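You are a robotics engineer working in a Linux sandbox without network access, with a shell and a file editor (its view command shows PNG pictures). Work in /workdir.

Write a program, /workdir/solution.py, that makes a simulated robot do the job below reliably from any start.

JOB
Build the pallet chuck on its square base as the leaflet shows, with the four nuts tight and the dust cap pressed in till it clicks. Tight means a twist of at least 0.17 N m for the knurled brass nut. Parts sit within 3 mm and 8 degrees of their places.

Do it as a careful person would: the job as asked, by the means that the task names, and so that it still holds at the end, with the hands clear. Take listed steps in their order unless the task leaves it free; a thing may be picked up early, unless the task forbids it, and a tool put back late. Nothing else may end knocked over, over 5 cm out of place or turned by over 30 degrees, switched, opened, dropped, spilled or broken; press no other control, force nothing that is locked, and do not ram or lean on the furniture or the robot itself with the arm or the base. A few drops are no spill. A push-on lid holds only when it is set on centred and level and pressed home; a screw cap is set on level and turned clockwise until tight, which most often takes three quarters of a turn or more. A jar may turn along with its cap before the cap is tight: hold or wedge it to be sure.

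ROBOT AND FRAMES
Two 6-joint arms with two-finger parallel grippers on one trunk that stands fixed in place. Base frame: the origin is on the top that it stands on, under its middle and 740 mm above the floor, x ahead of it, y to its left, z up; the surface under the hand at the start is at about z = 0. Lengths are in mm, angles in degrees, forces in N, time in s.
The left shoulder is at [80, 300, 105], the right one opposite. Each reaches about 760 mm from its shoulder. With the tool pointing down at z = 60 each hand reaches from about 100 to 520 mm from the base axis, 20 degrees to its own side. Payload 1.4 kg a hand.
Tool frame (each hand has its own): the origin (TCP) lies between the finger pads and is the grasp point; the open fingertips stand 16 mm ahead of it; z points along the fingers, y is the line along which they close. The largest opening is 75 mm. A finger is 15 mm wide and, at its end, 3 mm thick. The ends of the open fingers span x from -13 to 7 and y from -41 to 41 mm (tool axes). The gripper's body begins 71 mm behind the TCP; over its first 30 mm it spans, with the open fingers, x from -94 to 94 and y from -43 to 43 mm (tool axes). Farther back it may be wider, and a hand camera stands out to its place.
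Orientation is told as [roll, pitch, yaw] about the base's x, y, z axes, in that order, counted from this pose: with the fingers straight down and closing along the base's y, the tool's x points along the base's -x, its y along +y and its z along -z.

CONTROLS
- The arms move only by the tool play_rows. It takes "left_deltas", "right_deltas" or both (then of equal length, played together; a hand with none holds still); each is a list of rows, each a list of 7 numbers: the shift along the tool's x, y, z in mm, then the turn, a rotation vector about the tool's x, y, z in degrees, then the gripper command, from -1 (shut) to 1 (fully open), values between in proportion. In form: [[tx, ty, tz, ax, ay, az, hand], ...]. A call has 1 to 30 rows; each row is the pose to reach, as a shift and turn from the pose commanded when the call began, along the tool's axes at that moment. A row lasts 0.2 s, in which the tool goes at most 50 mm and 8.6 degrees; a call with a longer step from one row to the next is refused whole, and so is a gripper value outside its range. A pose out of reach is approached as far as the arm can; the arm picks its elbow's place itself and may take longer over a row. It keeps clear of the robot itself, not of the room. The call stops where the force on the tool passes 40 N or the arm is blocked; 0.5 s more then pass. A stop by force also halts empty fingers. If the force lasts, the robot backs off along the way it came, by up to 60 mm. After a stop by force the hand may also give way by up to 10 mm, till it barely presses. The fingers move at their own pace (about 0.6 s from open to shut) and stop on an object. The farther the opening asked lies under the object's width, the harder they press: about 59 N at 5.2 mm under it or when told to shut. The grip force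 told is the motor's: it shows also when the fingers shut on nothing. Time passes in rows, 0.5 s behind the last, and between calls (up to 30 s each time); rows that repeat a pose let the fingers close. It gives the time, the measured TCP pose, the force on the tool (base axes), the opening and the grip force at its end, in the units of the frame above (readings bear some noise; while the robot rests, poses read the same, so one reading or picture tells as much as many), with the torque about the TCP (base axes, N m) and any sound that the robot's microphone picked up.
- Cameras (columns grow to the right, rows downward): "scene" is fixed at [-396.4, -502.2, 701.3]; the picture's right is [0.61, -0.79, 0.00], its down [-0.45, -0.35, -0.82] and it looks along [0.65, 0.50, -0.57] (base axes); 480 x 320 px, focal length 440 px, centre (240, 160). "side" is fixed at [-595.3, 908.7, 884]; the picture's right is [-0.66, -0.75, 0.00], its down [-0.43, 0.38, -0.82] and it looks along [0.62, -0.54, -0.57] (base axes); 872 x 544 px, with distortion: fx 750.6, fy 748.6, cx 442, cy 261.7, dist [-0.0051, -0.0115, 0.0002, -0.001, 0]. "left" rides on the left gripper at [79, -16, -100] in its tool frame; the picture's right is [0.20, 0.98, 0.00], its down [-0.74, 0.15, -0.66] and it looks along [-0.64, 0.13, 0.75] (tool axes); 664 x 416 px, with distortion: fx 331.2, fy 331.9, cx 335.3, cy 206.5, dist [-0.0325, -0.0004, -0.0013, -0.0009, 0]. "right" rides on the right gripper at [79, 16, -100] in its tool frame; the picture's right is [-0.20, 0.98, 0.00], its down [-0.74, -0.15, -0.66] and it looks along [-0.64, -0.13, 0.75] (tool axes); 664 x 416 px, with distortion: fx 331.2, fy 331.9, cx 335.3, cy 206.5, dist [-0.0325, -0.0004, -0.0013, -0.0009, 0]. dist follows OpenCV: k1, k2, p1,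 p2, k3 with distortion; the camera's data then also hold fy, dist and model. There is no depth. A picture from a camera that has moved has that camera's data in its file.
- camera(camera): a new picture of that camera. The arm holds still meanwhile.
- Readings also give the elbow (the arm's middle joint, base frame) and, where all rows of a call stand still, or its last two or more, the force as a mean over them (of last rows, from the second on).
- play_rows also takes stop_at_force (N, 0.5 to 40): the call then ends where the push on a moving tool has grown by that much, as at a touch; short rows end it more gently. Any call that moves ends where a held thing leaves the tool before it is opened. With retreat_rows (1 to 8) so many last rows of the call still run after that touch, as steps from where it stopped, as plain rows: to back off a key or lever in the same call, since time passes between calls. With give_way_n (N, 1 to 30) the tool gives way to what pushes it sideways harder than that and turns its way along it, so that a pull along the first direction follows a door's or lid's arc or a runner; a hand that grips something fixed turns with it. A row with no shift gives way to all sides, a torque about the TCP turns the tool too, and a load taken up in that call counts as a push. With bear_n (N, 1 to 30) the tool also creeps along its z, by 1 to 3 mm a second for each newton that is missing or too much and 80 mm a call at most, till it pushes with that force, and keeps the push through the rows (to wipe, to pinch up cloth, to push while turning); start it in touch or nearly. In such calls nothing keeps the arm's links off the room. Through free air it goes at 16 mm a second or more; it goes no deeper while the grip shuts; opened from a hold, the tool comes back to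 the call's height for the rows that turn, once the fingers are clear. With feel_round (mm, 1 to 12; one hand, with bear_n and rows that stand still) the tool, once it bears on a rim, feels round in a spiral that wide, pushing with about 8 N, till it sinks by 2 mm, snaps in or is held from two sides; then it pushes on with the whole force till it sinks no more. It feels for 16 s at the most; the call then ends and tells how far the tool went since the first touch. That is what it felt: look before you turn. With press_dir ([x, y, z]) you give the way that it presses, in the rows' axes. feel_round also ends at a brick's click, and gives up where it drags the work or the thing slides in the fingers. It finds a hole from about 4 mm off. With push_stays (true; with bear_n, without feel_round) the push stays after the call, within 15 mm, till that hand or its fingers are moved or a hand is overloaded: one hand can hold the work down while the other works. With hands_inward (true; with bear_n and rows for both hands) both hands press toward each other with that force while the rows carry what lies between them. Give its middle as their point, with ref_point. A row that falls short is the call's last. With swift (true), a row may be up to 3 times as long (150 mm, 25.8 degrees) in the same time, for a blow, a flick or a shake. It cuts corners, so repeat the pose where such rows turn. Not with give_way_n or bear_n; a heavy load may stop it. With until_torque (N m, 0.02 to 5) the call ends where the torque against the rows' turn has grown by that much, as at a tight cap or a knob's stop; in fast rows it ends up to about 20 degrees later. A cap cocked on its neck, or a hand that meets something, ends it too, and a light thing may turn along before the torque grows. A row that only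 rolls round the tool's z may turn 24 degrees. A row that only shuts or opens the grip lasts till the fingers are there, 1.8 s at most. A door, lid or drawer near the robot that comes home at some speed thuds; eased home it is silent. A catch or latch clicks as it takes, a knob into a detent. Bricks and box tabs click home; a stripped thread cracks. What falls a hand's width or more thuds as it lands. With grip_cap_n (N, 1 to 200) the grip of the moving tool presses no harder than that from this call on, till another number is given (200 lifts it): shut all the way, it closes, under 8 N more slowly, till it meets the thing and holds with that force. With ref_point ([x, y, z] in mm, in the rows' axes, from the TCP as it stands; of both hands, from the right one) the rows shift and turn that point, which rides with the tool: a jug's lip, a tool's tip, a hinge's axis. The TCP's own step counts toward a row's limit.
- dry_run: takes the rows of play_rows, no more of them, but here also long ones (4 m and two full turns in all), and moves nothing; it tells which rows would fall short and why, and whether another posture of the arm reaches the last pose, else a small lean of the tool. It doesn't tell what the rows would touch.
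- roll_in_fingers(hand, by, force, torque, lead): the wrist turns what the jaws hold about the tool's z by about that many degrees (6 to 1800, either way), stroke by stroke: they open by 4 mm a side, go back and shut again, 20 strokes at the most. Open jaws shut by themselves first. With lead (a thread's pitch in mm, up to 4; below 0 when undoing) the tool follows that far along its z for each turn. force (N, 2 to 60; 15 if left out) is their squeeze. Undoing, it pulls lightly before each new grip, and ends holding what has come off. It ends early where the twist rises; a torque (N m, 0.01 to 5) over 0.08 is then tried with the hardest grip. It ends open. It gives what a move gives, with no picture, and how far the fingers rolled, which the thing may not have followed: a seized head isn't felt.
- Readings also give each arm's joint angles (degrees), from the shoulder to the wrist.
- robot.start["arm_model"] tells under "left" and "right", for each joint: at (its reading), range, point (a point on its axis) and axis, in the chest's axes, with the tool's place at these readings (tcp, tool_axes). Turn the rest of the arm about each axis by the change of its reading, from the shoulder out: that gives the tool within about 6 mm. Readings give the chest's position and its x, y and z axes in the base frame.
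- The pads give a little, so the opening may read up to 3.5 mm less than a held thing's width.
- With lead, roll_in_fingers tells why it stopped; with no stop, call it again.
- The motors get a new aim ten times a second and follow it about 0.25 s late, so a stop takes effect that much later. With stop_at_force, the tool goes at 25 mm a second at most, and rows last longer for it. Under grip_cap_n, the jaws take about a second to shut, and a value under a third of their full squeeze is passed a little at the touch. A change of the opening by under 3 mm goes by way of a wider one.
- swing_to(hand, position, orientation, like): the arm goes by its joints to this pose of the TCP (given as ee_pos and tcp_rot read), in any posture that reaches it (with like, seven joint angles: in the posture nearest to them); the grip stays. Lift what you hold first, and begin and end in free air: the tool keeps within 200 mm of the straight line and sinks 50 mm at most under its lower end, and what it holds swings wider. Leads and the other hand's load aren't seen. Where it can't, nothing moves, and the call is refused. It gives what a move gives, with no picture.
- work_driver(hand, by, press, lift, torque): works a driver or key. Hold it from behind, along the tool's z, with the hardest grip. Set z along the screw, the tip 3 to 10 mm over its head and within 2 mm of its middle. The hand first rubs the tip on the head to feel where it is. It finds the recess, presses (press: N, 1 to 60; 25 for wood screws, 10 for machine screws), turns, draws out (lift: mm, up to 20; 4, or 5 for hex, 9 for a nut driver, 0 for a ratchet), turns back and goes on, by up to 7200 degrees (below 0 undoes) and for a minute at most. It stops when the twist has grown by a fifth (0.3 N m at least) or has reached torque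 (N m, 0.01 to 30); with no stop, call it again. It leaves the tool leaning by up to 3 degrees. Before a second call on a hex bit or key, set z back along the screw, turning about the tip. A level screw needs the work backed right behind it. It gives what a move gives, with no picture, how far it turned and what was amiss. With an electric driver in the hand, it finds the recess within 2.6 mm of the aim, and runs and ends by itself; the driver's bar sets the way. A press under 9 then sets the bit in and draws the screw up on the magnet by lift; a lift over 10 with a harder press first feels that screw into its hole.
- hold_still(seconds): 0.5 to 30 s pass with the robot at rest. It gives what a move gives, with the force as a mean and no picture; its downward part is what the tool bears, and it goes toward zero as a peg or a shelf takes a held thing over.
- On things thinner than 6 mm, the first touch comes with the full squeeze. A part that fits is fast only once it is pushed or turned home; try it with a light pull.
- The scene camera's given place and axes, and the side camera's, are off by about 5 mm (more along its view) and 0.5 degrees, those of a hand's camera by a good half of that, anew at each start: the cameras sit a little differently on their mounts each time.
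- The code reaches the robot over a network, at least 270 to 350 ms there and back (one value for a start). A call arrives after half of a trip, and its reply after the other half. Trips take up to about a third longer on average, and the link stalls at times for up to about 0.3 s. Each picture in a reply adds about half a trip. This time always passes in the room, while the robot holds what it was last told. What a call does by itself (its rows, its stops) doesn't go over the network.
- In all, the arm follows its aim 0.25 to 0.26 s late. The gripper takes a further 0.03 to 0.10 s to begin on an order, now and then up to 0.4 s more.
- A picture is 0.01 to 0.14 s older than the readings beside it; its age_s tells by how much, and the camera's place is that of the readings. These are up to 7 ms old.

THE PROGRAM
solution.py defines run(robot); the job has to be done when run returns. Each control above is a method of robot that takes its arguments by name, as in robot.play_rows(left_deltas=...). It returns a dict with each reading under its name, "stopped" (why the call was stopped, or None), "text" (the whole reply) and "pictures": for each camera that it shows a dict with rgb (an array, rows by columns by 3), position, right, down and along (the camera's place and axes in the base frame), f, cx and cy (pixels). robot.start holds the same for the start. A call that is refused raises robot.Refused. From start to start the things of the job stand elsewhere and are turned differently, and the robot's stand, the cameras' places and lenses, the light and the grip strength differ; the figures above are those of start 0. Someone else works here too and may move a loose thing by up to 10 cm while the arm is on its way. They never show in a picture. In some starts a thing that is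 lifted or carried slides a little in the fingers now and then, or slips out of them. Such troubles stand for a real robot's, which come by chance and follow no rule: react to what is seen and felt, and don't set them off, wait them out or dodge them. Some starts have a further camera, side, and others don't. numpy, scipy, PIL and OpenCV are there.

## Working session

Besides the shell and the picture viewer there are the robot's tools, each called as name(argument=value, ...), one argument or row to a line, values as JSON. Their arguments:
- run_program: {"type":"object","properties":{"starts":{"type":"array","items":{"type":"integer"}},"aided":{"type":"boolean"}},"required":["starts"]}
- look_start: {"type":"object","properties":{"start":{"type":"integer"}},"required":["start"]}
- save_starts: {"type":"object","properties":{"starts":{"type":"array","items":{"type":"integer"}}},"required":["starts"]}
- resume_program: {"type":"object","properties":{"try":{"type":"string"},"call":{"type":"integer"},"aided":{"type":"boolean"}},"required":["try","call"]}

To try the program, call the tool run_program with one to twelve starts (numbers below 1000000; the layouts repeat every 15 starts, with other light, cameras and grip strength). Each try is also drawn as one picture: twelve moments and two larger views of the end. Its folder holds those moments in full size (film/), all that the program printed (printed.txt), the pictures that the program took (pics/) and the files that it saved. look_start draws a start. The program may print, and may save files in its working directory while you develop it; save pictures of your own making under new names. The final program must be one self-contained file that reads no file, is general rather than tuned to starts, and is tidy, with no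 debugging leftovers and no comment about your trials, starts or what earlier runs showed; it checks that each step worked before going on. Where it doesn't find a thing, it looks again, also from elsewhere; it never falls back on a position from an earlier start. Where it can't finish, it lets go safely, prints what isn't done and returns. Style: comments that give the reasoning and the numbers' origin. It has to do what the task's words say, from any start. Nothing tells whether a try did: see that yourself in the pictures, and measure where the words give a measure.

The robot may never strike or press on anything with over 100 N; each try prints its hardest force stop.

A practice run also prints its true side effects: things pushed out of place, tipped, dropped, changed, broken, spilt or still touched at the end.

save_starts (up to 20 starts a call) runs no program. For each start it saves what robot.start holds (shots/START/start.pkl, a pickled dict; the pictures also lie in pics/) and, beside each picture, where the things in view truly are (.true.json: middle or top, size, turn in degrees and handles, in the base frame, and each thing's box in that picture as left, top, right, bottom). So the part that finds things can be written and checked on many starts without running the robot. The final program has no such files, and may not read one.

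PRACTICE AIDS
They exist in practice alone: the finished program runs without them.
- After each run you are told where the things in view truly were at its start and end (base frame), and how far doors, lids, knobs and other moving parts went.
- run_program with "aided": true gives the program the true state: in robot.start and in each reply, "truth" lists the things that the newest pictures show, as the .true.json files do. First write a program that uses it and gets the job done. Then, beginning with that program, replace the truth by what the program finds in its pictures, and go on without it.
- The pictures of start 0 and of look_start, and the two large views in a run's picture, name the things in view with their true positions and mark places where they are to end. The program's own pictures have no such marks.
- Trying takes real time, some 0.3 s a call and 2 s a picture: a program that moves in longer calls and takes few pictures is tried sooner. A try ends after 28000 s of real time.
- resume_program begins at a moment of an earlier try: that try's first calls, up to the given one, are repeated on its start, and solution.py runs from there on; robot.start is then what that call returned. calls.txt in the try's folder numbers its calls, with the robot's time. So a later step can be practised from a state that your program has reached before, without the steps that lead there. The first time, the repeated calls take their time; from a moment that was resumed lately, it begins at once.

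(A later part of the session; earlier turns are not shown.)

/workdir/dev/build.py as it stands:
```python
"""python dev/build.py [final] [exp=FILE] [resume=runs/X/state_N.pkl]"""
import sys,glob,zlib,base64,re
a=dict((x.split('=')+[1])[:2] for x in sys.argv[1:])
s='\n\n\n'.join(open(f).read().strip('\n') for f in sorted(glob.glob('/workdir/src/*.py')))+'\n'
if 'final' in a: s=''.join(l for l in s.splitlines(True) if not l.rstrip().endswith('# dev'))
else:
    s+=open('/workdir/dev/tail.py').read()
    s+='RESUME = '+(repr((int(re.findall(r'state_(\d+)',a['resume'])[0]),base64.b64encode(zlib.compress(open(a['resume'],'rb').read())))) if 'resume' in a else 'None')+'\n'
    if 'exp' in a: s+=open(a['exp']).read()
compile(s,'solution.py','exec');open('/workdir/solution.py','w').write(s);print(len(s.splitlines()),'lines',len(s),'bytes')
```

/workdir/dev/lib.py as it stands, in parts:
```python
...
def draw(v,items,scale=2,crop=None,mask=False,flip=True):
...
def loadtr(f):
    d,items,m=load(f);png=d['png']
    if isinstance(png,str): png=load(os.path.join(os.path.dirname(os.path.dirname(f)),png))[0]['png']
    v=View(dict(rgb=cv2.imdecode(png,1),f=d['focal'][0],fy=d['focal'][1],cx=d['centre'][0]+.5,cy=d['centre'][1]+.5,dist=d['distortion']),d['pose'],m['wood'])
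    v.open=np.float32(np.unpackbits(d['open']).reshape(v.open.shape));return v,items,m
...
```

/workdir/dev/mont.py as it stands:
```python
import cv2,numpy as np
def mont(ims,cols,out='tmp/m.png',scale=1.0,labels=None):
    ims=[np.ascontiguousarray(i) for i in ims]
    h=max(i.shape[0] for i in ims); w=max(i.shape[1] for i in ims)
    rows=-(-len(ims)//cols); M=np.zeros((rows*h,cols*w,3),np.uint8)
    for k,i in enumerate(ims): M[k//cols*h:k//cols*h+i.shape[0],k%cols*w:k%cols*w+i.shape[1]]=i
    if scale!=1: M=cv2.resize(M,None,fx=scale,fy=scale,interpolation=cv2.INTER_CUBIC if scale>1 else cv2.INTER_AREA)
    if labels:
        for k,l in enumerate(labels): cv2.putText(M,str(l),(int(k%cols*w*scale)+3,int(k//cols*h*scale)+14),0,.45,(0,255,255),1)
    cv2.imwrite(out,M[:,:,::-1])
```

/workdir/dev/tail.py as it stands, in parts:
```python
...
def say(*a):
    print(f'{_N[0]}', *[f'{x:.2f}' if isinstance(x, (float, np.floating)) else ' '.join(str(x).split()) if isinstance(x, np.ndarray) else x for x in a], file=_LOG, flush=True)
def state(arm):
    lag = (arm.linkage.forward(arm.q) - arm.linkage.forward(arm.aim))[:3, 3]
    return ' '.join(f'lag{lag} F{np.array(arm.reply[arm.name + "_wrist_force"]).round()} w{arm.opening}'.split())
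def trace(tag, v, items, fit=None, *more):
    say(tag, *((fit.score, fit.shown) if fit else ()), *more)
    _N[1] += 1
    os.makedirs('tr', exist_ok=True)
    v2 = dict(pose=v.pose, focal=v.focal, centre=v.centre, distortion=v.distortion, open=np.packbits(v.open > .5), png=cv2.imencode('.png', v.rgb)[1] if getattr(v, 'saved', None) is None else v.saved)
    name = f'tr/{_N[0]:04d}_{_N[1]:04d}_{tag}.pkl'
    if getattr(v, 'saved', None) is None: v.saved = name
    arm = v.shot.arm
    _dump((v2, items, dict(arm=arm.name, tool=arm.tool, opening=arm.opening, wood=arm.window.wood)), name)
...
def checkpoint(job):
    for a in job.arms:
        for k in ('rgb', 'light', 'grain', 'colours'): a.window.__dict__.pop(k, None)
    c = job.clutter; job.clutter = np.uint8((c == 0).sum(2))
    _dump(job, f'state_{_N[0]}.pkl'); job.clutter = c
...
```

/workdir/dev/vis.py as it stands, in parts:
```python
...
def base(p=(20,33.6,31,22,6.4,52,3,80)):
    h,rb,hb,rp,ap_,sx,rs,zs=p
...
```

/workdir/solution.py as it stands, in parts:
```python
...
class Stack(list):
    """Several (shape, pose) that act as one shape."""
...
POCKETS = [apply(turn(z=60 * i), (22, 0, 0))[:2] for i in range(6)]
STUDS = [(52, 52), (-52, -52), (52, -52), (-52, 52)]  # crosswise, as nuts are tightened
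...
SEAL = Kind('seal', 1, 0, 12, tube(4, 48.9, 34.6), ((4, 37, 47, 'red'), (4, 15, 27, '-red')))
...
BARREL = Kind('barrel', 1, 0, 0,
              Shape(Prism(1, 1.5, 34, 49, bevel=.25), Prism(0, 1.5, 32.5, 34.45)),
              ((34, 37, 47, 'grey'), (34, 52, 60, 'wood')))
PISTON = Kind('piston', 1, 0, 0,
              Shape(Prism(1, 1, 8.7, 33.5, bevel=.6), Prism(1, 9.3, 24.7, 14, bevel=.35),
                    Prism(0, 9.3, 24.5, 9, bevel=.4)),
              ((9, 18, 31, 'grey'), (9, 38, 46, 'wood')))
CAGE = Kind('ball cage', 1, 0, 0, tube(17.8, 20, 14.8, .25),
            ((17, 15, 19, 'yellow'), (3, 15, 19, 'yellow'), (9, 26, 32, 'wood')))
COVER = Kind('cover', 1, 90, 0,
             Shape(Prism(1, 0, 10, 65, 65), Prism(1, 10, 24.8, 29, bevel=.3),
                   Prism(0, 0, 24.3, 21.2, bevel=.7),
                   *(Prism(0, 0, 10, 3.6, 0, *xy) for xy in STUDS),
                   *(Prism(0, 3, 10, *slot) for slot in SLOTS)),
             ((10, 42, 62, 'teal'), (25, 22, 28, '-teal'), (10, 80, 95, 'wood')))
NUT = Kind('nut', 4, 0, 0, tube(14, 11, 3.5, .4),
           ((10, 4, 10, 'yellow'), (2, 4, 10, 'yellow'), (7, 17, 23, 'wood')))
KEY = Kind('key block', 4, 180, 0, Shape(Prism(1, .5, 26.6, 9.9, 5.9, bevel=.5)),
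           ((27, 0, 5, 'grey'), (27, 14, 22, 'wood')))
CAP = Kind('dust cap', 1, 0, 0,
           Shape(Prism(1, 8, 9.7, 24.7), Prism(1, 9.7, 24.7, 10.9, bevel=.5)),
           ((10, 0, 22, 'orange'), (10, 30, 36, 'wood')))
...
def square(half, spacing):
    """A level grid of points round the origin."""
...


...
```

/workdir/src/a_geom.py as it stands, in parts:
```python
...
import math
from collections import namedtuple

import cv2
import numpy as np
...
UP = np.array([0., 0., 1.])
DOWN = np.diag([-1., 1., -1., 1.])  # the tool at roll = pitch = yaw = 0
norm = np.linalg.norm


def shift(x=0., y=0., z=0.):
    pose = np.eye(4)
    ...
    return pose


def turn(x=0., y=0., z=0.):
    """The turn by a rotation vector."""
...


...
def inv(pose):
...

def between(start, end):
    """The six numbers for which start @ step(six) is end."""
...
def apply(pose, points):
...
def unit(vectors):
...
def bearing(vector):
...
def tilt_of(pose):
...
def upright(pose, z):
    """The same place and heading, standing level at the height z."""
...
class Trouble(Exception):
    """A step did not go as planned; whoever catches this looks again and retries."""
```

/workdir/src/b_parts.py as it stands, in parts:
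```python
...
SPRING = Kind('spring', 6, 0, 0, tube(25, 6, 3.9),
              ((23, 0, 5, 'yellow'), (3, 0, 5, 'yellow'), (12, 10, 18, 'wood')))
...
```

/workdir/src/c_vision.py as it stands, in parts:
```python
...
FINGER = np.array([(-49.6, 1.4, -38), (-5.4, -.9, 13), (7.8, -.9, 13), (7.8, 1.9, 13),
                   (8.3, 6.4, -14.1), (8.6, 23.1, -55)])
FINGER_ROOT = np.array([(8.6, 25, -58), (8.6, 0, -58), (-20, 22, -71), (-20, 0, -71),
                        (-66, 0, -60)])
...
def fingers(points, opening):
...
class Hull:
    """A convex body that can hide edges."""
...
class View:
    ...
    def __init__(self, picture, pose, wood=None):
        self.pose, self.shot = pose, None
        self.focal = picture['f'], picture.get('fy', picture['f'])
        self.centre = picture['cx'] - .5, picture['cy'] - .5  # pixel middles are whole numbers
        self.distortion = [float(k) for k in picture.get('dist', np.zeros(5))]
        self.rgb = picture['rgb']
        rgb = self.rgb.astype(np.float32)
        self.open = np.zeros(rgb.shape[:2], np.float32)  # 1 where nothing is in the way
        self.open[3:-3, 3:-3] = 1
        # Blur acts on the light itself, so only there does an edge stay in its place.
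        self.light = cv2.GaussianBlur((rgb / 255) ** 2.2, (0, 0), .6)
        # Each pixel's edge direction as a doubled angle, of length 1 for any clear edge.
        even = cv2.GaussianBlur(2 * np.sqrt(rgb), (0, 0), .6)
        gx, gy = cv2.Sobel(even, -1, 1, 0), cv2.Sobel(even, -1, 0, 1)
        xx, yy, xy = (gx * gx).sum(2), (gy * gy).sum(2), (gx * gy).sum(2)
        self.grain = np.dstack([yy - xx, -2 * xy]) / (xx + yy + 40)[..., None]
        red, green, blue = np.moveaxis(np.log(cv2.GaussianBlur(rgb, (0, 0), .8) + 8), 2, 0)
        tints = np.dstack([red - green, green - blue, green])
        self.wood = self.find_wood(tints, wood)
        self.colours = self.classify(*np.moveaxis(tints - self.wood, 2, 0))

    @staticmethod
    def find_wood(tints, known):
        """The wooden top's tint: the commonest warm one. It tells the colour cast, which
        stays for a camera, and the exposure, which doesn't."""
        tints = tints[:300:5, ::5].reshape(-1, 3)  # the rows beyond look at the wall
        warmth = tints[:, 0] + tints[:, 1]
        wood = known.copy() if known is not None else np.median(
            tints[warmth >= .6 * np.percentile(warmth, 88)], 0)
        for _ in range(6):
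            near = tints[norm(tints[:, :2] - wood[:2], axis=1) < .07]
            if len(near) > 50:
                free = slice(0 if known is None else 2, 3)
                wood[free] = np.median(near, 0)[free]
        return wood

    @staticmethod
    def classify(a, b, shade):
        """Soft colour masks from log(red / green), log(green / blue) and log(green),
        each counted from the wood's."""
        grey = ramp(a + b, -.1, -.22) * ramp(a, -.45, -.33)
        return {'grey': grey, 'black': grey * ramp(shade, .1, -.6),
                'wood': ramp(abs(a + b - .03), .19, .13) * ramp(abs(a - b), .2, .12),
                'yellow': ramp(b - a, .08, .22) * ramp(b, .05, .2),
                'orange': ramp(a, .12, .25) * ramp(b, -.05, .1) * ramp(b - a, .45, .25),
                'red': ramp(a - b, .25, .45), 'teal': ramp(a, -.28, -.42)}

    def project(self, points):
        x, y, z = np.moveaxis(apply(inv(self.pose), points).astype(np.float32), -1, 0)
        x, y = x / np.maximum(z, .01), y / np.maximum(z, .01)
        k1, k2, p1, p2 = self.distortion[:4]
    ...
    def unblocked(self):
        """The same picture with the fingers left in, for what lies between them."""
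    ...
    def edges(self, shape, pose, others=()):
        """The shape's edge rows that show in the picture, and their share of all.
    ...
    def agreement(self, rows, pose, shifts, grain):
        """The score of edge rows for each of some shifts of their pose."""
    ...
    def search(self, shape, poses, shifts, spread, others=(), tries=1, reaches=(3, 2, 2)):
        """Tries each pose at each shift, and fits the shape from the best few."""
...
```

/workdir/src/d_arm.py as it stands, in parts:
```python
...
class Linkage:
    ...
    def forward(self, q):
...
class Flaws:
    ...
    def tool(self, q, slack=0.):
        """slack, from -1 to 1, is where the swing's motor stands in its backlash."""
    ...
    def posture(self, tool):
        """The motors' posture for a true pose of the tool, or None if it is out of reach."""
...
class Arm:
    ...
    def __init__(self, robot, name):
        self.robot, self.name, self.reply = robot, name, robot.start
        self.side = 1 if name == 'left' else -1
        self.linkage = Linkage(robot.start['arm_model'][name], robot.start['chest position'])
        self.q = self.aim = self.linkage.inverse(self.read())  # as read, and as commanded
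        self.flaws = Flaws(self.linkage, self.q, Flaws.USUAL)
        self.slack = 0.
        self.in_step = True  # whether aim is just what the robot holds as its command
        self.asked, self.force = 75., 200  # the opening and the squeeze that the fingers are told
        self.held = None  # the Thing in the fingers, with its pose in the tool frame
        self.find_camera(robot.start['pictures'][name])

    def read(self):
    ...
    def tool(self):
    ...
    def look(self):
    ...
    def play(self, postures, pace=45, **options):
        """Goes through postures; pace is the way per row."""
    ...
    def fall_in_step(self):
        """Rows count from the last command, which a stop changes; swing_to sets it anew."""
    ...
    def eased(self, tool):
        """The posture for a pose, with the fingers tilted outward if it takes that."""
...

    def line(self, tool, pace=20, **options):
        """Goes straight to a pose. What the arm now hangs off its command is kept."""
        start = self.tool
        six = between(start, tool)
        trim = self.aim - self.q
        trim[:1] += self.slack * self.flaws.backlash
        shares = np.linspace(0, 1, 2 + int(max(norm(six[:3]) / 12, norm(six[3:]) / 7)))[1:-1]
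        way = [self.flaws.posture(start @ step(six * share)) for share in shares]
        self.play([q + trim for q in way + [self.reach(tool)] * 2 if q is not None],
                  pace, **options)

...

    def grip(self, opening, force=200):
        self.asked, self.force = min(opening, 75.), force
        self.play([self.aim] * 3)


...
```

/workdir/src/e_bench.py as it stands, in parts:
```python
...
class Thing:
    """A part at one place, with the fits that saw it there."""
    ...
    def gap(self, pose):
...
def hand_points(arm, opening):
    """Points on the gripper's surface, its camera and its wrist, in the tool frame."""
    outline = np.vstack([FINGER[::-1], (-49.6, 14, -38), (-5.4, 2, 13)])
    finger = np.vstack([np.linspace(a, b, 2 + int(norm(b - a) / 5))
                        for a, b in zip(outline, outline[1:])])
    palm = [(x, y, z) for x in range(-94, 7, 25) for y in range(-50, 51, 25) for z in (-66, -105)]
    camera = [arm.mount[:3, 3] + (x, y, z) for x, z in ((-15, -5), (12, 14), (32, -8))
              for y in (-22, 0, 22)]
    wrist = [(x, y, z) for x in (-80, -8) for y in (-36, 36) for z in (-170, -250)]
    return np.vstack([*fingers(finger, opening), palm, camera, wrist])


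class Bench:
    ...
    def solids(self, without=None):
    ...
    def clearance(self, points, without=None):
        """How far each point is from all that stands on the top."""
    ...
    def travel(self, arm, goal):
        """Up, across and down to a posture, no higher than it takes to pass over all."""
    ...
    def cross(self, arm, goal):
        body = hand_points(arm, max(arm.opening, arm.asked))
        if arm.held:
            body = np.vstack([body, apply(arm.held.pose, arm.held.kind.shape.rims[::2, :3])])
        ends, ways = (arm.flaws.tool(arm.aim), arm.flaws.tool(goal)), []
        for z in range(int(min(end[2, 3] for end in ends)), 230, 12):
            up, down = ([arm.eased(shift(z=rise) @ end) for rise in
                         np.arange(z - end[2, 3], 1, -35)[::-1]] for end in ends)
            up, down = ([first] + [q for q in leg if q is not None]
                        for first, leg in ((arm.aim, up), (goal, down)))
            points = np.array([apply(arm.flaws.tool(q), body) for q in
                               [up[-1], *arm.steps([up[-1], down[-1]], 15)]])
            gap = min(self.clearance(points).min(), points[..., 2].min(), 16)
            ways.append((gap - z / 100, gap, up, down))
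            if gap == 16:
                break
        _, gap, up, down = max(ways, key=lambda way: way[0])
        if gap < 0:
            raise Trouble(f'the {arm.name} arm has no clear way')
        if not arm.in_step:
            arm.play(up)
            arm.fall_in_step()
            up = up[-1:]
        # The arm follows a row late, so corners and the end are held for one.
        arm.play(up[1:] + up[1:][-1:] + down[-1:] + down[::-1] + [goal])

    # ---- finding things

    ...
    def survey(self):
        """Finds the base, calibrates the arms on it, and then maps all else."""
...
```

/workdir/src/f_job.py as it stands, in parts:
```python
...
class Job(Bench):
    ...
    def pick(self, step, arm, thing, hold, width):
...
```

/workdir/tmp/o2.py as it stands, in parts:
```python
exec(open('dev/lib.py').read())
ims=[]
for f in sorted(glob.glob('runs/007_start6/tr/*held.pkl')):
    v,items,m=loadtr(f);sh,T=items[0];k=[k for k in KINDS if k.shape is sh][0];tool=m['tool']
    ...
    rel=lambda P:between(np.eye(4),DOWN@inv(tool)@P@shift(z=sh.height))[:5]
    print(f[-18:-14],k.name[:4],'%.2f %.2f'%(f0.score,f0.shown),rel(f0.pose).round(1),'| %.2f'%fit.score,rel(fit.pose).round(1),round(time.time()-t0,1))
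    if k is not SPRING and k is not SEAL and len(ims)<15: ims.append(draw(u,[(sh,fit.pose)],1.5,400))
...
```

```bash
cd /workdir && cat > tmp/o3.py <<'E'
exec(open('dev/lib.py').read())
ims=[]
for f in sorted(glob.glob('runs/007_start6/tr/*held.pkl')):
    v,items,m=loadtr(f);sh,T=items[0];tool=m['tool']
    if sh is not SPRING.shape: continue
    h=inv(tool)@T;h[1,3]=0;T=tool@h
    u=v.unblocked();others=[(Hull(b),tool) for b in fingers(np.vstack([FINGER,FINGER_ROOT]),m['opening']+3)]
    rows=u.edges(sh,T,others)[0];zs=np.arange(-10,10.1,.5)
    r=rows[rows[:,5]==0]
    s=u.agreement(r,T,zs[:,None]*UP,u.grain);i=s.argmax()
    s2=u.agreement(rows,T,zs[:,None]*UP,u.grain);j=s2.argmax()
    print(f[-18:-14],zs[i],'%.2f %.2f'%(s[i],s[abs(zs-zs[i])>3].max()),'| all',zs[j],'%.2f %.2f'%(s2[j],s2[abs(zs-zs[j])>3].max()))
    if f[-18:-14] in('0151','0162','0190','0244','0329','0396'): ims+=[draw(u,[(sh,T)],5,400)]
mont(ims,6,scale=.8)
E
python tmp/o3.py | paste - - -
```

```text
0151 0.5 0.55 0.20 | all 0.5 0.58 0.27	0153 2.0 0.40 0.38 | all -1.5 0.44 0.41	0156 2.0 0.44 0.42 | all -1.5 0.48 0.47
0162 1.5 0.46 0.44 | all 0.5 0.51 0.37	0174 -1.5 0.40 0.35 | all -1.5 0.39 0.35	0190 0.0 0.43 0.21 | all 0.0 0.45 0.27
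0192 -1.0 0.52 0.28 | all -1.0 0.57 0.35	0199 -1.0 0.50 0.23 | all -1.0 0.55 0.33	0203 -0.5 0.56 0.32 | all -0.5 0.60 0.41
0211 0.0 0.53 0.21 | all 0.0 0.55 0.31	0229 -1.0 0.63 0.33 | all -1.0 0.65 0.39	0231 0.0 0.51 0.25 | all 0.0 0.57 0.35
0234 -0.5 0.55 0.30 | all -0.5 0.62 0.39	0244 -0.5 0.55 0.37 | all -0.5 0.61 0.45	0256 0.0 0.52 0.27 | all -0.5 0.58 0.41
0275 -0.5 0.46 0.31 | all -0.5 0.49 0.34	0277 0.5 0.48 0.35 | all 0.5 0.53 0.41	0280 0.5 0.42 0.31 | all 0.5 0.49 0.36
0290 0.5 0.53 0.27 | all 0.5 0.54 0.39	0304 0.5 0.47 0.24 | all 0.5 0.33 0.23	0329 -3.0 0.48 0.32 | all -3.0 0.55 0.42
0331 -2.0 0.42 0.38 | all -2.0 0.49 0.41	0335 -2.0 0.47 0.40 | all -2.0 0.54 0.46	0343 -2.0 0.45 0.40 | all -2.0 0.51 0.45
0358 -3.0 0.38 0.37 | all -0.5 0.40 0.32	0383 2.0 0.46 0.31 | all 2.0 0.50 0.42	0385 2.0 0.43 0.36 | all 0.0 0.50 0.38
0387 2.0 0.46 0.37 | all 2.0 0.50 0.44	0396 2.0 0.45 0.36 | all 2.0 0.51 0.44	0400 2.0 0.42 0.34 | all 2.0 0.49 0.43
```

View /workdir/tmp/m.png

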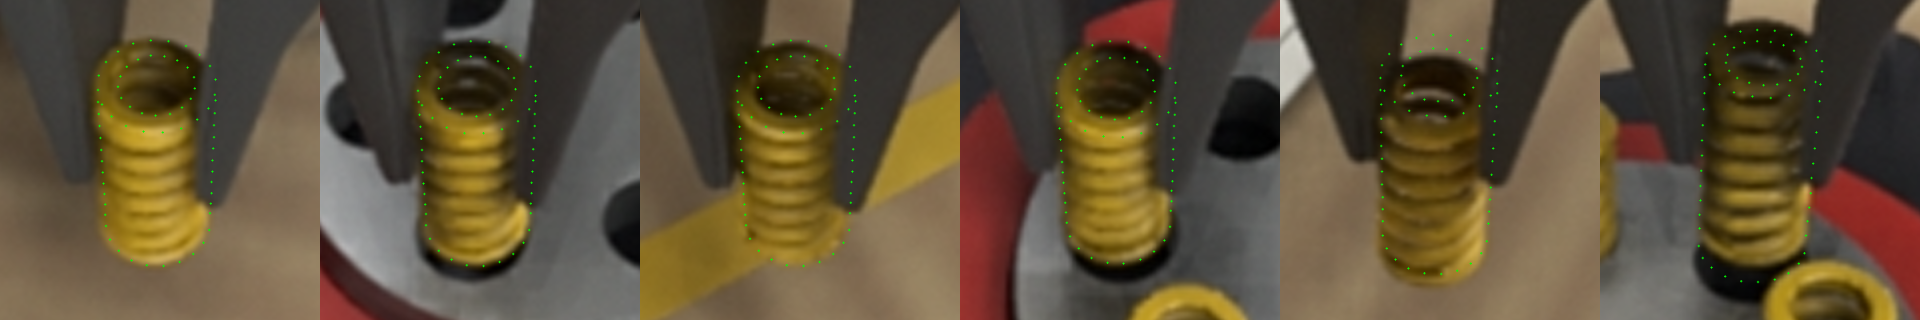

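```bash
cd /workdir && python - <<'E'
p='/workdir/src/c_vision.py';s=open(p).read()
s=s.replace('''        # Each pixel's edge direction as a doubled angle, of length 1 for any clear edge.
        even = cv2.GaussianBlur(2 * np.sqrt(rgb), (0, 0), .6)
        gx, gy = cv2.Sobel(even, -1, 1, 0), cv2.Sobel(even, -1, 0, 1)
        xx, yy, xy = (gx * gx).sum(2), (gy * gy).sum(2), (gx * gy).sum(2)
        self.grain = np.dstack([yy - xx, -2 * xy]) / (xx + yy + 40)[..., None]
''','''        self.grain = self.directions(cv2.GaussianBlur(2 * np.sqrt(rgb), (0, 0), .6))
''')
s=s.replace('''    @staticmethod
    def find_wood(''','''    @staticmethod
    def directions(image):
        """Each pixel's edge direction as a doubled angle, of length 1 for any clear edge."""
        gx, gy = cv2.Sobel(image, -1, 1, 0), cv2.Sobel(image, -1, 0, 1)
        xx, yy, xy = (gx * gx).sum(2), (gy * gy).sum(2), (gx * gy).sum(2)
        return np.dstack([yy - xx, -2 * xy]) / (xx + yy + 40)[..., None]

    def tinted(self, kind):
        """The picture to fit a kind in. A spring's coils make false edges, so for springs
        it holds only what is yellower than the wood, with the gaps filled."""
        if kind is not SPRING:
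            return self
        view = copy.copy(self)
        yellow = self.light[..., 1] - self.light[..., 2] * math.exp(2.2 * self.wood[1] + .15)
        yellow = cv2.morphologyEx(np.maximum(yellow, .001), cv2.MORPH_CLOSE,
                                  cv2.getStructuringElement(cv2.MORPH_ELLIPSE, (9, 9)))
        view.light = np.dstack([yellow] * 3)
        view.grain = self.directions(cv2.GaussianBlur(25 * view.light ** .45, (0, 0), .6))
        return view

    @staticmethod
    def find_wood(''')
open(p,'w').write(s)
E
cat > tmp/o3.py <<'E'
exec(open('dev/lib.py').read())
ims=[];im2=[]
for f in sorted(glob.glob('runs/007_start6/tr/*held.pkl')+glob.glob('runs/007_start6/tr/*pick.pkl')):
    v,items,m=loadtr(f);sh,T=items[0];tool=m['tool']
    if sh is not SPRING.shape: continue
    held='held' in f
    if held: h=inv(tool)@T;h[1,3]=0;T=tool@h
    u=v.unblocked().tinted(SPRING);others=[(Hull(b),tool) for b in fingers(np.vstack([FINGER,FINGER_ROOT]),m['opening']+1)]
    xs=np.arange(-5,5.1,.4)[:,None]*unit(tool[:3,0]*[1,1,0])
    fit=u.search(sh,[T],xs,(1,1,.3,1.5,1.5,.01),others)
    print(f[-18:-14],f[-8],'%.2f'%fit.score,between(np.eye(4),DOWN@inv(tool)@fit.pose)[[0,1,4]].round(1),(between(T,fit.pose)[0]).round(1))
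    if f[-18:-14] in('0146','0162','0190','0244','0329','0396'): 
        ims+=[draw(u,[(sh,fit.pose)],5,400)];u.rgb=np.uint8(255*u.light**.45);im2+=[draw(u,[(sh,fit.pose)],5,400)]
mont(ims+im2,6,scale=.7)
E
python tmp/o3.py | paste - - - -
```

```text
0138 p 0.85 [-1.1 -1.1 -0.4] 0.4	0140 p 0.74 [-0.5  1.1 -0.4] 0.1	0146 p 0.71 [-1.   1.5 -0.7] 0.3	0151 h 0.57 [-0.6  0.6  0.9] 0.1
0153 h 0.38 [-0.3  0.2 -0.3] 0.3	0156 h 0.38 [-0.2  0.2 -0.6] 0.4	0162 h 0.35 [-0.   0.2  0.1] 0.6	0174 h 0.29 [1.2 0.1 0.3] 1.7
0180 p 0.73 [-2.  -2.  -0.1] 0.2	0182 p 0.56 [ 0.3  0.3 -0.8] 0.1	0185 p 0.60 [-0.9  0.3 -0.4] 0.2	0190 h 0.36 [-0.4  0.5 -0.4] -0.1
0192 h 0.28 [-0.1  0.2 -1. ] 0.3	0199 h 0.31 [-0.   0.1 -1.2] 0.3	0203 h 0.34 [-0.   0.2 -1.2] 0.4	0211 h 0.27 [ 0.7 -0.  -0.7] 1.2
0217 p 0.87 [-0.5  1.  -0.4] 0.1	0219 p 0.72 [-0.6  0.2 -0.2] 0.1	0224 p 0.72 [-0.8  0.5 -0.6] 0.3	0229 h 0.46 [-2.   0.4 -0.5] -0.7
0231 h 0.45 [-1.6  0.1 -1.3] 0.1	0234 h 0.46 [-1.6  0.1 -1.4] 0.2	0244 h 0.45 [-1.6  0.1 -1.5] 0.2	0256 h 0.43 [-1.6  0.2 -1.3] 0.1
0262 p 0.82 [-9.8 -0.5  7.9] -0.1	0266 p 0.79 [-5.4  0.4  7.2] 0.0	0269 p 0.76 [-3.9  0.3  7.7] -0.2	0275 h 0.65 [-4.   0.6  8.4] -0.2
0277 h 0.38 [-3.7  0.3  8. ] 0.3	0280 h 0.38 [-3.7  0.3  8.2] 0.3	0290 h 0.37 [-3.6  0.3  7.9] 0.4	0304 h 0.08 [-3.9  0.2  7.6] 0.1
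0310 p 0.84 [-8.2  3.   7.7] 0.1	0313 p 0.61 [-6.7 -0.1  8.1] 0.4	0320 p 0.56 [-4.3 -1.1  8.2] -0.2	0329 h 0.47 [-6.8  0.1  7.8] -2.5
0331 h 0.41 [-6.   0.2  7. ] -1.4	0335 h 0.48 [-5.9  0.   8. ] -1.2	0343 h 0.47 [-5.9  0.   8.1] -1.2	0358 h 0.24 [-5.1 -0.3  8.2] -0.4
0364 p 0.84 [-14.7  -0.7  15.5] 0.2	0367 p 0.68 [-10.2  -0.   14.9] 0.5	0376 p 0.58 [-7.   0.5 14.9] 0.8	0383 h 0.39 [-4.5  0.3 16. ] 2.1
0385 h 0.44 [-4.3  0.3 15.9] 2.5	0387 h 0.43 [-4.1  0.2 16. ] 2.5	0396 h 0.42 [-4.8 -0.1 15.7] 1.8	0400 h 0.44 [-4.7 -0.1 16.3] 2.1
```

View /workdir/tmp/m.png

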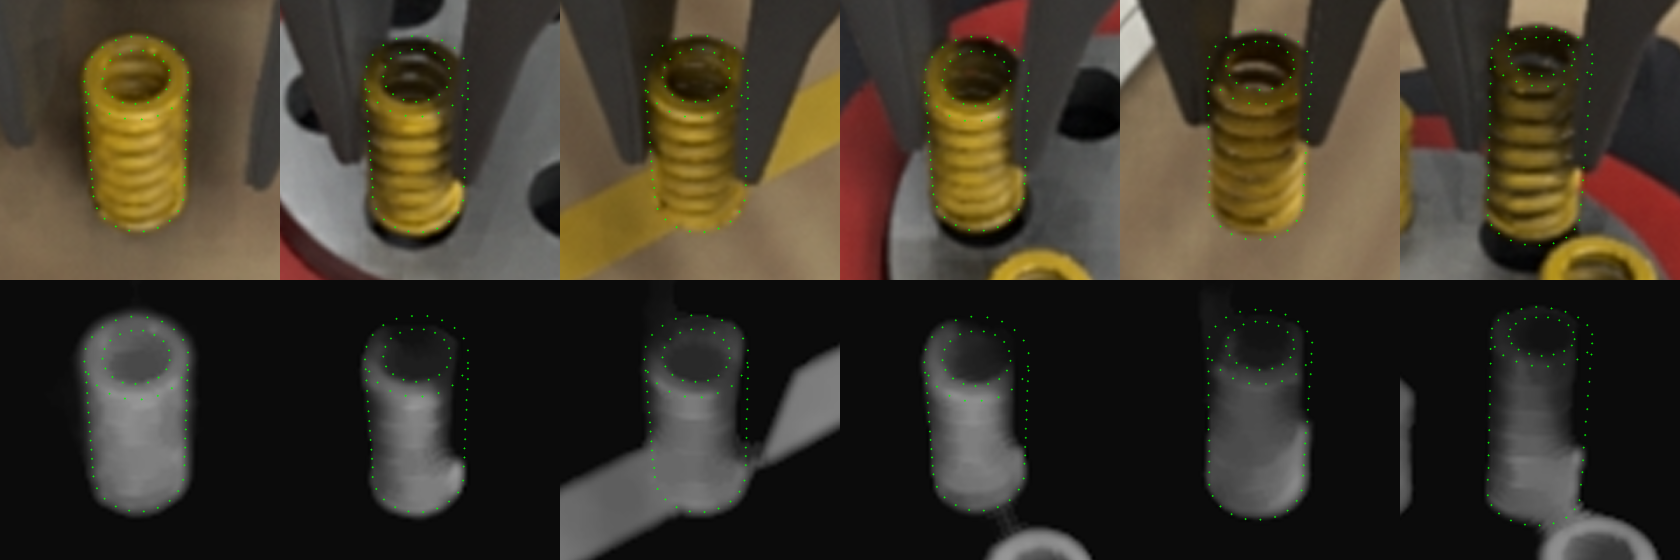

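```bash
cd /workdir && python - <<'E'
p='/workdir/src/d_arm.py';s=open(p).read()
a=s.index("    def line(self");b=s.index("    def grip(self")
s=s[:a]+'''    def hang_free(self):
        """Notes by how much the arm, with its load, hangs off its command in free air."""
        self.hang = self.aim - self.q

    def line(self, tool, pace=20, **options):
        """Goes straight to a pose. What the arm now lies off its command is made up for, but
        only 4 mm more than in free air: more is no friction but a touch, and would press."""
        start = self.tool
        six = between(start, tool)
        lag = self.linkage.forward(self.aim) - self.linkage.forward(self.q + self.hang)
        trim = self.hang + (self.aim - self.q - self.hang) * 4 / max(4, norm(lag[:3, 3]))
        trim[:1] += self.slack * self.flaws.backlash
        shares = np.linspace(0, 1, 2 + int(max(norm(six[:3]) / 12, norm(six[3:]) / 7)))[1:-1]
        way = [self.flaws.posture(start @ step(six * share)) for share in shares]
        self.play([q + trim for q in way + [self.reach(tool)] * 2 if q is not None],
                  pace, **options)

    def settle(self, tool, tolerance):
        """The joints stick and slip by a millimetre, so corrects till the readings agree."""
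        for tries in range(7):
            if norm((tool - self.tool)[:3, 3] * [1, 1, .4]) < tolerance * (1 + tries / 8):
                break
            self.line(tool)

    def rub(self, tool, radius):
        """Circles round a pose in a widening spiral. Sideways the arm is as soft as
        0.2 N/mm, so a part that finds its hole meanwhile stays in it."""
        way = [self.flaws.posture(shift(*apply(turn(z=45 * i), (radius * min(1, .3 + i / 18), 0, 0)))
                                  @ tool) for i in range(20)] + [self.reach(tool)] * 2
        self.play([q + self.hang for q in way if q is not None])

'''+s[b:]
s=s.replace("""        self.slack = 0.
""","""        self.slack, self.hang = 0., np.zeros(6)
""")
open(p,'w').write(s)
p='/workdir/src/e_bench.py';s=open(p).read()
s=s.replace("""down[::-1] + [goal])
""","""down[::-1] + [goal])
        arm.hang_free()
""")
s=s.replace("""    outline = np.vstack([FINGER[::-1], (-49.6, 14, -38), (-5.4, 2, 13)])
""","""    outline = np.array([(8.6, 23, -55), (8.3, 6.4, -14), (7.5, 3, 16), (7.5, 0, 16), (-5.4, 0, 16),
                        (-49.6, 1.4, -38), (-49.6, 14, -38), (-5.4, 3, 16)])
""")
open(p,'w').write(s)
E
cat > src/f_job.py <<'E'
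# ----------------------------------------------------------------------------------- job

TIP = shift(7, 0, 16.5)  # the fingertips' corner on the camera's side, in the tool frame

# A step of the leaflet. seats: the parts' poses on the base. entry: the height at which a
# part first meets what guides it. The fingers close on `width`, `rim` beside the part's axis
# and with their tips `low` above its underside, and they squeeze with `force`.
Step = namedtuple('Step', 'kind seats entry width rim low force')
STEPS = (
    Step(SEAL, [shift(z=22)], 32, 14.3, 41.7, 0, 30),
    Step(SPRING, [shift(*xy, 22) for xy in POCKETS], 32, 12, 0, 13, 30),
    Step(BARREL, [shift(z=26)], 32, 14.5, 41, 21, 200),
    Step(PISTON, [shift(z=47)], 60, 28, 0, 11, 200),
    Step(CAGE, [shift(z=56.3)], 72, 40, 0, 4, 40),
    Step(COVER, [shift(z=60)], 81, 58, 0, 11, 200),
    Step(NUT, [shift(*xy, 70) for xy in STUDS], 81, 22, 0, 2, 30),
    Step(KEY, [turn(z=90 * i) @ shift(45, 0, 63) for i in range(4)], 70, 12, 0, 11, 40),
    Step(CAP, [shift(z=77)], 85, 22, 0, 11, 40))

# take: the tool's pose in the thing's frame. seat: where the thing's frame is to go.
Plan = namedtuple('Plan', 'cost arm thing take width seat')


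class Job(Bench):
    """Picks the parts and puts them in their places."""

    @staticmethod
    def holds(step):
        """The ways to hold a part: (tool's pose in the part's frame, width, cost)."""
        for tilt in (0, 8, 16, 24, 32, 38):
            for yaw in range(0, step.kind.period or 1, 90 if step.kind is KEY else 15):
                for rim in {step.rim, -step.rim}:
                    yield (turn(z=yaw) @ shift(tilt / 12 - 7.5, rim, step.low) @ turn(y=-tilt)
                           @ DOWN @ inv(TIP), 20 if step.kind is KEY and yaw else step.width,
                           (tilt / 12) ** 2)

    def strain(self, arm, tool, rise, body, without):
        """What speaks against a pose of the tool that is come to from above."""
        low, high = (arm.flaws.posture(shift(z=z) @ tool) for z in (0, rise))
        if low is None or high is None:
            return math.inf
        margin = min(arm.linkage.margin(q) for q in (low, high))
        points = apply(tool, body)
        gaps = self.clearance(points, without)
        far = body[:, 2] < -15  # away from the fingertips, the top itself is in the way too
        gaps[far] = np.minimum(gaps, points[:, 2])[far] - 5
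        return (max(0, 8 - margin) ** 2 / 4 + max(0, 4 - gaps.min()) ** 2 / 2
                + (low[5] / 90) ** 2 + (norm(tool[:2, 3] - arm.linkage.foot[:2]) / 450) ** 2)

    def plan(self, step, things, seats, rise):
        """The easiest way for one arm to bring one of the things to one of the seats."""
        turns = [turn(z=yaw) for yaw in range(0, 360, step.kind.period or 15)]
        plans = []
        for arm in self.arms:
            for hold, width, cost in self.holds(step):
                wide, narrow = (hand_points(arm, width + spare) for spare in (14, 3))
                take, thing, same = min(
                    ((self.strain(arm, thing.pose @ same @ hold, 30, wide, thing), thing, same)
                     for thing in things for same in turns), key=first)
                put, seat = min(
                    ((self.strain(arm, self.base.pose @ seat @ alike @ hold, rise, narrow, thing),
                      seat @ alike) for seat in seats for alike in turns), key=first)
                plans.append(Plan(cost + take + put, arm, thing, same @ hold, width,
                                  seat @ inv(same)))
        return min(plans, key=first)

    def pick(self, step, plan):
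        arm, thing, kind = plan.arm, plan.thing, step.kind
        others = self.solids(thing)
        above = kind.shape.height - step.low + 4
        arm.asked = min(75, plan.width + 14)
        self.travel(arm, arm.reach(shift(z=above + 12) @ thing.pose @ plan.take))
        for rise, reach, tolerance in ((above, 6, 2), (0, 2, .7)):
            view = arm.look()
            fit = view.tinted(kind).search(
                kind.shape, [upright(thing.pose, kind.rests)], square(reach, .5),
                (3, 3, .7, .3, .3, 5 if kind.period else .01), others)
            trace('pick', view, [(kind.shape, fit.pose)], fit, between(thing.pose, fit.pose))  # dev
            if fit.score < .35:
                raise Trouble(f'the {kind.name} is not where it was')
            thing.pose = upright(fit.pose, fit.pose[2, 3])
            arm.settle(shift(z=rise) @ thing.pose @ plan.take, tolerance)
        arm.grip(0, step.force)
        say('grip', between(thing.pose @ plan.take, arm.tool), state(arm))  # dev
        if abs(arm.opening - plan.width) > 5:
            raise Trouble(f'the fingers missed the {kind.name}')
        self.loose.remove(thing)
        arm.held = Thing(kind, inv(plan.take))
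        arm.held.pose[::2, 3] = (inv(arm.tool) @ thing.pose)[::2, 3]  # the pads centre it in y
        arm.line(shift(z=30) @ arm.tool, 10)
        arm.hang_free()
        self.see_held(arm, arm.look(), fresh=True)

    def see_held(self, arm, view, fresh=False):
        """Finds how the part lies in the fingers. As they shut it may roll along the pads;
        later it may slide down between them, and turn about their line."""
        kind, part = arm.held.kind, arm.tool @ arm.held.pose
        pivot = arm.tool @ shift(z=10)
        pivot = pivot @ turn(y=bearing((part[:3, 2] @ pivot[:3, :3])[[2, 0]])) @ DOWN
        shape = Stack([(kind.shape, inv(pivot) @ part)])
        others = [(Hull(finger), arm.tool) for finger in
                  fingers(np.vstack([FINGER, FINGER_ROOT]), arm.opening)]
        others.append((self.built(), self.base.pose))
        seen = view.unblocked().tinted(kind)
        lean = .3 if kind.shape.radius < 15 else 1.5
        xs, zs = (np.arange(-5, 5.1, .4), [0]) if fresh else ([-1, 0, 1], np.arange(-12, 6, .5))
        still = seen.fit(shape, pivot, (.5, .15, .2, lean, 1, lean), others, reaches=(3, 2, 2))
        moved = seen.search(shape, [pivot @ turn(y=angle) for angle in (0, -4, 4, -8, 8)][:1 if kind is SPRING else 5],
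                            np.array([x * pivot[:3, 0] + z * UP for x in xs for z in zs]),
                            (1, .15, .3 if fresh else 2, lean, 2, lean), others, tries=3)
        fit = moved if moved.score > still.score + (0 if fresh else .07) else still
        trace('held', view, [(shape, fit.pose)], fit, still.score, between(pivot, fit.pose))  # dev
        arm.held.pose = inv(arm.tool) @ fit.pose @ shape[0][1]

    def see_base(self, arm, view):
        others = [(arm.held.kind.shape, arm.tool @ arm.held.pose)] if arm.held else []
        built = self.built()
        fit = view.search(built, [upright(self.base.pose, 0)], square(4, .5),
                          (3, 3, 2, .3, .3, 2), others)
        trace('base', view, [(built, fit.pose)] + others, fit, between(self.base.pose, fit.pose))  # dev
        if fit.score > .4 and fit.shown > .15:
            self.base.pose = fit.pose

    def observe(self, arm):
        view = arm.look()
        if arm.held:
            self.see_held(arm, view)
        self.see_base(arm, view)
        return view

    def over(self, arm, seat, z):
        """The tool's pose that has the held part over its seat, at a height on the base."""
        return self.base.pose @ shift(z=z - seat[2, 3]) @ seat @ inv(arm.held.pose)

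    def height(self, arm):
        return (inv(self.base.pose) @ arm.tool @ arm.held.pose)[2, 3]

    def approach(self, step, arm, seat):
        if step.kind is COVER:  # held over the base, the cover hides all of it
            pose = self.over(arm, seat, 105)
            self.travel(arm, arm.eased(pose @ shift(0, 110 * arm.side, 0)))
            self.observe(arm)
        high = 91 if step.rim else step.entry + 12
        self.travel(arm, arm.reach(self.over(arm, seat, high)) + arm.hang)
        self.observe(arm)
        if step.rim:
            arm.settle(self.over(arm, seat, high - 3), 2)
            arm.settle(self.over(arm, seat, 52), 1)
        arm.settle(self.over(arm, seat, step.entry + 6), 1)

    def sink(self, arm, seat, bottom):
        """Lowers the held part, rubbing where it stops too high; tells if it got down."""
        rubs = [4, 7]
        while self.height(arm) > bottom + .5:
            before = self.height(arm)
            arm.line(self.over(arm, seat, max(before - 4, bottom - 1.5)), 3)
            say('down', self.height(arm), offset(self, arm, seat), state(arm))  # dev
            if before - self.height(arm) < .5:
                if before < bottom + 2 or not rubs:
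                    break
                arm.rub(self.over(arm, seat, before - 2.5), rubs.pop(0))
                say('rub', self.height(arm), offset(self, arm, seat), state(arm))  # dev
        return self.height(arm) < bottom + 2

    def insert(self, step, plan):
        arm, seat = plan.arm, plan.seat
        self.approach(step, arm, seat)
        bottom = {SEAL: step.entry, NUT: step.entry - 3, CAP: step.entry - 5}.get(step.kind, seat[2, 3])
        for _ in range(5):
            self.observe(arm)
            arm.settle(self.over(arm, seat, step.entry + 2.5), .4)
            say('above', self.height(arm), offset(self, arm, seat), state(arm))  # dev
            if self.sink(arm, seat, bottom):
                break
            arm.line(self.over(arm, seat, step.entry + 6))
        else:
            raise Trouble(f'the {step.kind.name} does not go in')

    def release(self, arm, width):
        arm.hang = np.zeros(6)
        arm.play([arm.q])
        arm.grip(width + 4)
        arm.held = None
        arm.line(shift(z=25) @ arm.tool, 8)

    def confirm(self, step, arm, seat):
        view = self.observe(arm)
        fit = view.tinted(step.kind).fit(step.kind.shape, self.base.pose @ seat, (1, 1, 3, 3, 3, 3), self.solids())
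        trace('done', view, [(step.kind.shape, fit.pose)], fit, between(self.base.pose @ seat, fit.pose))  # dev
        self.fitted.append(Thing(step.kind, seat))

    def next_plan(self, step):
        seats = [seat for seat in step.seats if not any(
            thing.kind is step.kind and thing.gap(seat) < 5 for thing in self.fitted)]
        if not seats:
            return None
        checkpoint(self)  # dev
        things = [thing for thing in self.loose if thing.kind is step.kind]
        plan = self.plan(step, things, seats, (91 if step.rim else step.entry + 12) - seats[0][2, 3])
        say('PLAN', step.kind.name, plan.cost, plan.arm.name, plan.thing.pose[:2, 3], 180 - tilt_of(plan.take), plan.width)  # dev
        return plan

    def build(self):
        for step in STEPS[:6]:
            while plan := self.next_plan(step):
                self.pick(step, plan)
                self.insert(step, plan)
                self.release(plan.arm, plan.width)
                self.confirm(step, plan.arm, plan.seat)
        checkpoint(self)  # dev


def run(robot):
    job = Job(robot)
    job.survey()
    job.build()
E
python - <<'E'
p='/workdir/src/a_geom.py';s=open(p).read()
s=s.replace("from collections import namedtuple\n","from collections import namedtuple\nfrom operator import itemgetter\n").replace("norm = np.linalg.norm\n","norm = np.linalg.norm\nfirst = itemgetter(0)\n")
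open(p,'w').write(s)
p='/workdir/dev/tail.py';s=open(p).read()
s=s.replace("def trace(","""def offset(job, arm, seat):
    return (DOWN[:3, :3] @ arm.tool[:3, :3].T @ ((arm.tool @ arm.held.pose - job.base.pose @ shift(z=job.height(arm) - seat[2, 3]) @ seat)[:3, 3]))[:2]
def trace(""")
open(p,'w').write(s)
E
cat > tmp/x3.py <<'E'
def experiment(job):
    step = STEPS[0]; plan = job.next_plan(step); job.pick(step, plan); job.insert(step, plan); job.release(plan.arm, plan.width); job.confirm(step, plan.arm, plan.seat)
    step = STEPS[1]; plan = job.next_plan(step); job.pick(step, plan); arm, seat = plan.arm, plan.seat
    job.approach(step, arm, seat)
    for k in range(8):
        job.observe(arm)
        s2 = seat @ shift(*apply(turn(z=90 * k), (1.8, 0, 0)))
        arm.settle(job.over(arm, s2, 34.5), .4); say('TRY', k, offset(job, arm, seat))
        if k < 4: job.sink(arm, s2, 22)
        else:
            t = job.arms[0].robot.time
            arm.play([arm.aim] * 2, bear_n=4, feel_round=3); say('feel', job.height(arm), offset(job, arm, seat), state(arm), job.arms[0].robot.time - t, arm.reply['text'].split('\n')[-2:])
            arm.play([arm.reach(shift(z=40 - job.height(arm)) @ arm.tool)]); arm.fall_in_step(); say('instep', job.height(arm), offset(job, arm, seat), state(arm))
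        arm.line(job.over(arm, seat, 38))
    job.insert(step, plan); job.release(plan.arm, plan.width); job.confirm(step, plan.arm, plan.seat)
    job.build()
E
grep -n "first" src/d_arm.py src/e_bench.py | head; python dev/build.py exp=tmp/x3.py resume=runs/007_start0/state_54.pkl && sed -i "s/^RESUME = /Arm.hang = np.zeros(6)\nRESUME = /" solution.py
```

```text
src/d_arm.py:177:        """Postures from the first to the last, near enough to each other to be rows."""
src/d_arm.py:190:        for first in range(0, len(steps), 22):  # 22 rows turn less than half round
src/d_arm.py:191:            start, some = self.linkage.forward(self.aim), steps[first:first + 22]
src/e_bench.py:89:            up, down = ([first] + [q for q in leg if q is not None]
src/e_bench.py:90:                        for first, leg in ((arm.aim, up), (goal, down)))
src/e_bench.py:137:        first = 3 + size * self.arms.index(shot.arm)
src/e_bench.py:138:        table[:, first:first + size] = np.c_[
src/e_bench.py:213:        for _ in range(2):  # the parts found first sharpen the calibration for the second go
1364 lines 191689 bytes
```

resume_program(
  try="007_start0",
  call=54,
)

```text
start 0: the program ran to its end; ended at 790 s after 405 calls; force stops 0; side effects: none; picture: runs/009_start0/film.png
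truly, at the start (base frame, mm): square chuck base middle [332.0, 98.0, 41.0], turned -91.0 degrees; yellow die spring middle [188.0, 47.0, 13.0], turned -55.0 degrees; yellow die spring middle [77.0, 147.0, 13.0], turned -102.0 degrees; yellow die spring middle [117.0, 111.0, 13.0], turned -55.0 degrees; yellow die spring middle [359.0, 386.0, 13.0], turned -73.0 degrees; yellow die spring middle [470.0, 451.0, 13.0], turned -109.0 degrees; yellow die spring middle [455.0, 87.0, 13.0], turned -1.0 degrees; red seal middle [181.0, 436.0, 14.0], turned -92.0 degrees; chuck barrel middle [433.0, 233.0, 17.0], turned -95.0 degrees; steel piston middle [468.0, 378.0, 13.0], turned -98.0 degrees; brass ball cage middle [402.0, 556.0, 9.0], turned -68.0 degrees; teal chuck cover middle [422.0, -79.0, 13.0], turned -96.0 degrees; steel key block middle [144.0, 4.0, 14.0], turned 21.0 degrees; steel key block middle [229.0, -130.0, 14.0], turned -128.0 degrees; steel key block middle [181.0, -208.0, 14.0], turned 63.0 degrees; steel key block middle [305.0, -119.0, 14.0], turned 90.0 degrees
truly, at the end (base frame, mm): square chuck base middle [332.0, 98.0, 41.0], turned -91.0 degrees; yellow die spring middle [319.0, 87.0, 35.0], turned -56.0 degrees; yellow die spring middle [320.0, 109.0, 35.0], turned -72.0 degrees; yellow die spring middle [339.0, 120.0, 35.0], turned -28.0 degrees; yellow die spring middle [358.0, 108.0, 34.0], turned -123.0 degrees; yellow die spring middle [338.0, 76.0, 35.0], turned 159.0 degrees; yellow die spring middle [357.0, 86.0, 34.0], turned -31.0 degrees; red seal middle [338.0, 98.0, 24.0], turned -179.0 degrees; chuck barrel middle [339.0, 98.0, 43.0], turned -161.0 degrees; steel piston middle [339.0, 98.0, 59.0], turned -137.0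 degrees; brass ball cage middle [339.0, 98.0, 66.0], turned -134.0 degrees; teal chuck cover middle [338.0, 97.0, 73.0], turned -91.0 degrees; steel key block middle [144.0, 4.0, 14.0], turned 21.0 degrees; steel key block middle [229.0, -130.0, 14.0], turned -128.0 degrees; steel key block middle [181.0, -208.0, 14.0], turned 63.0 degrees; steel key block middle [305.0, -119.0, 14.0], turned 90.0 degrees
```

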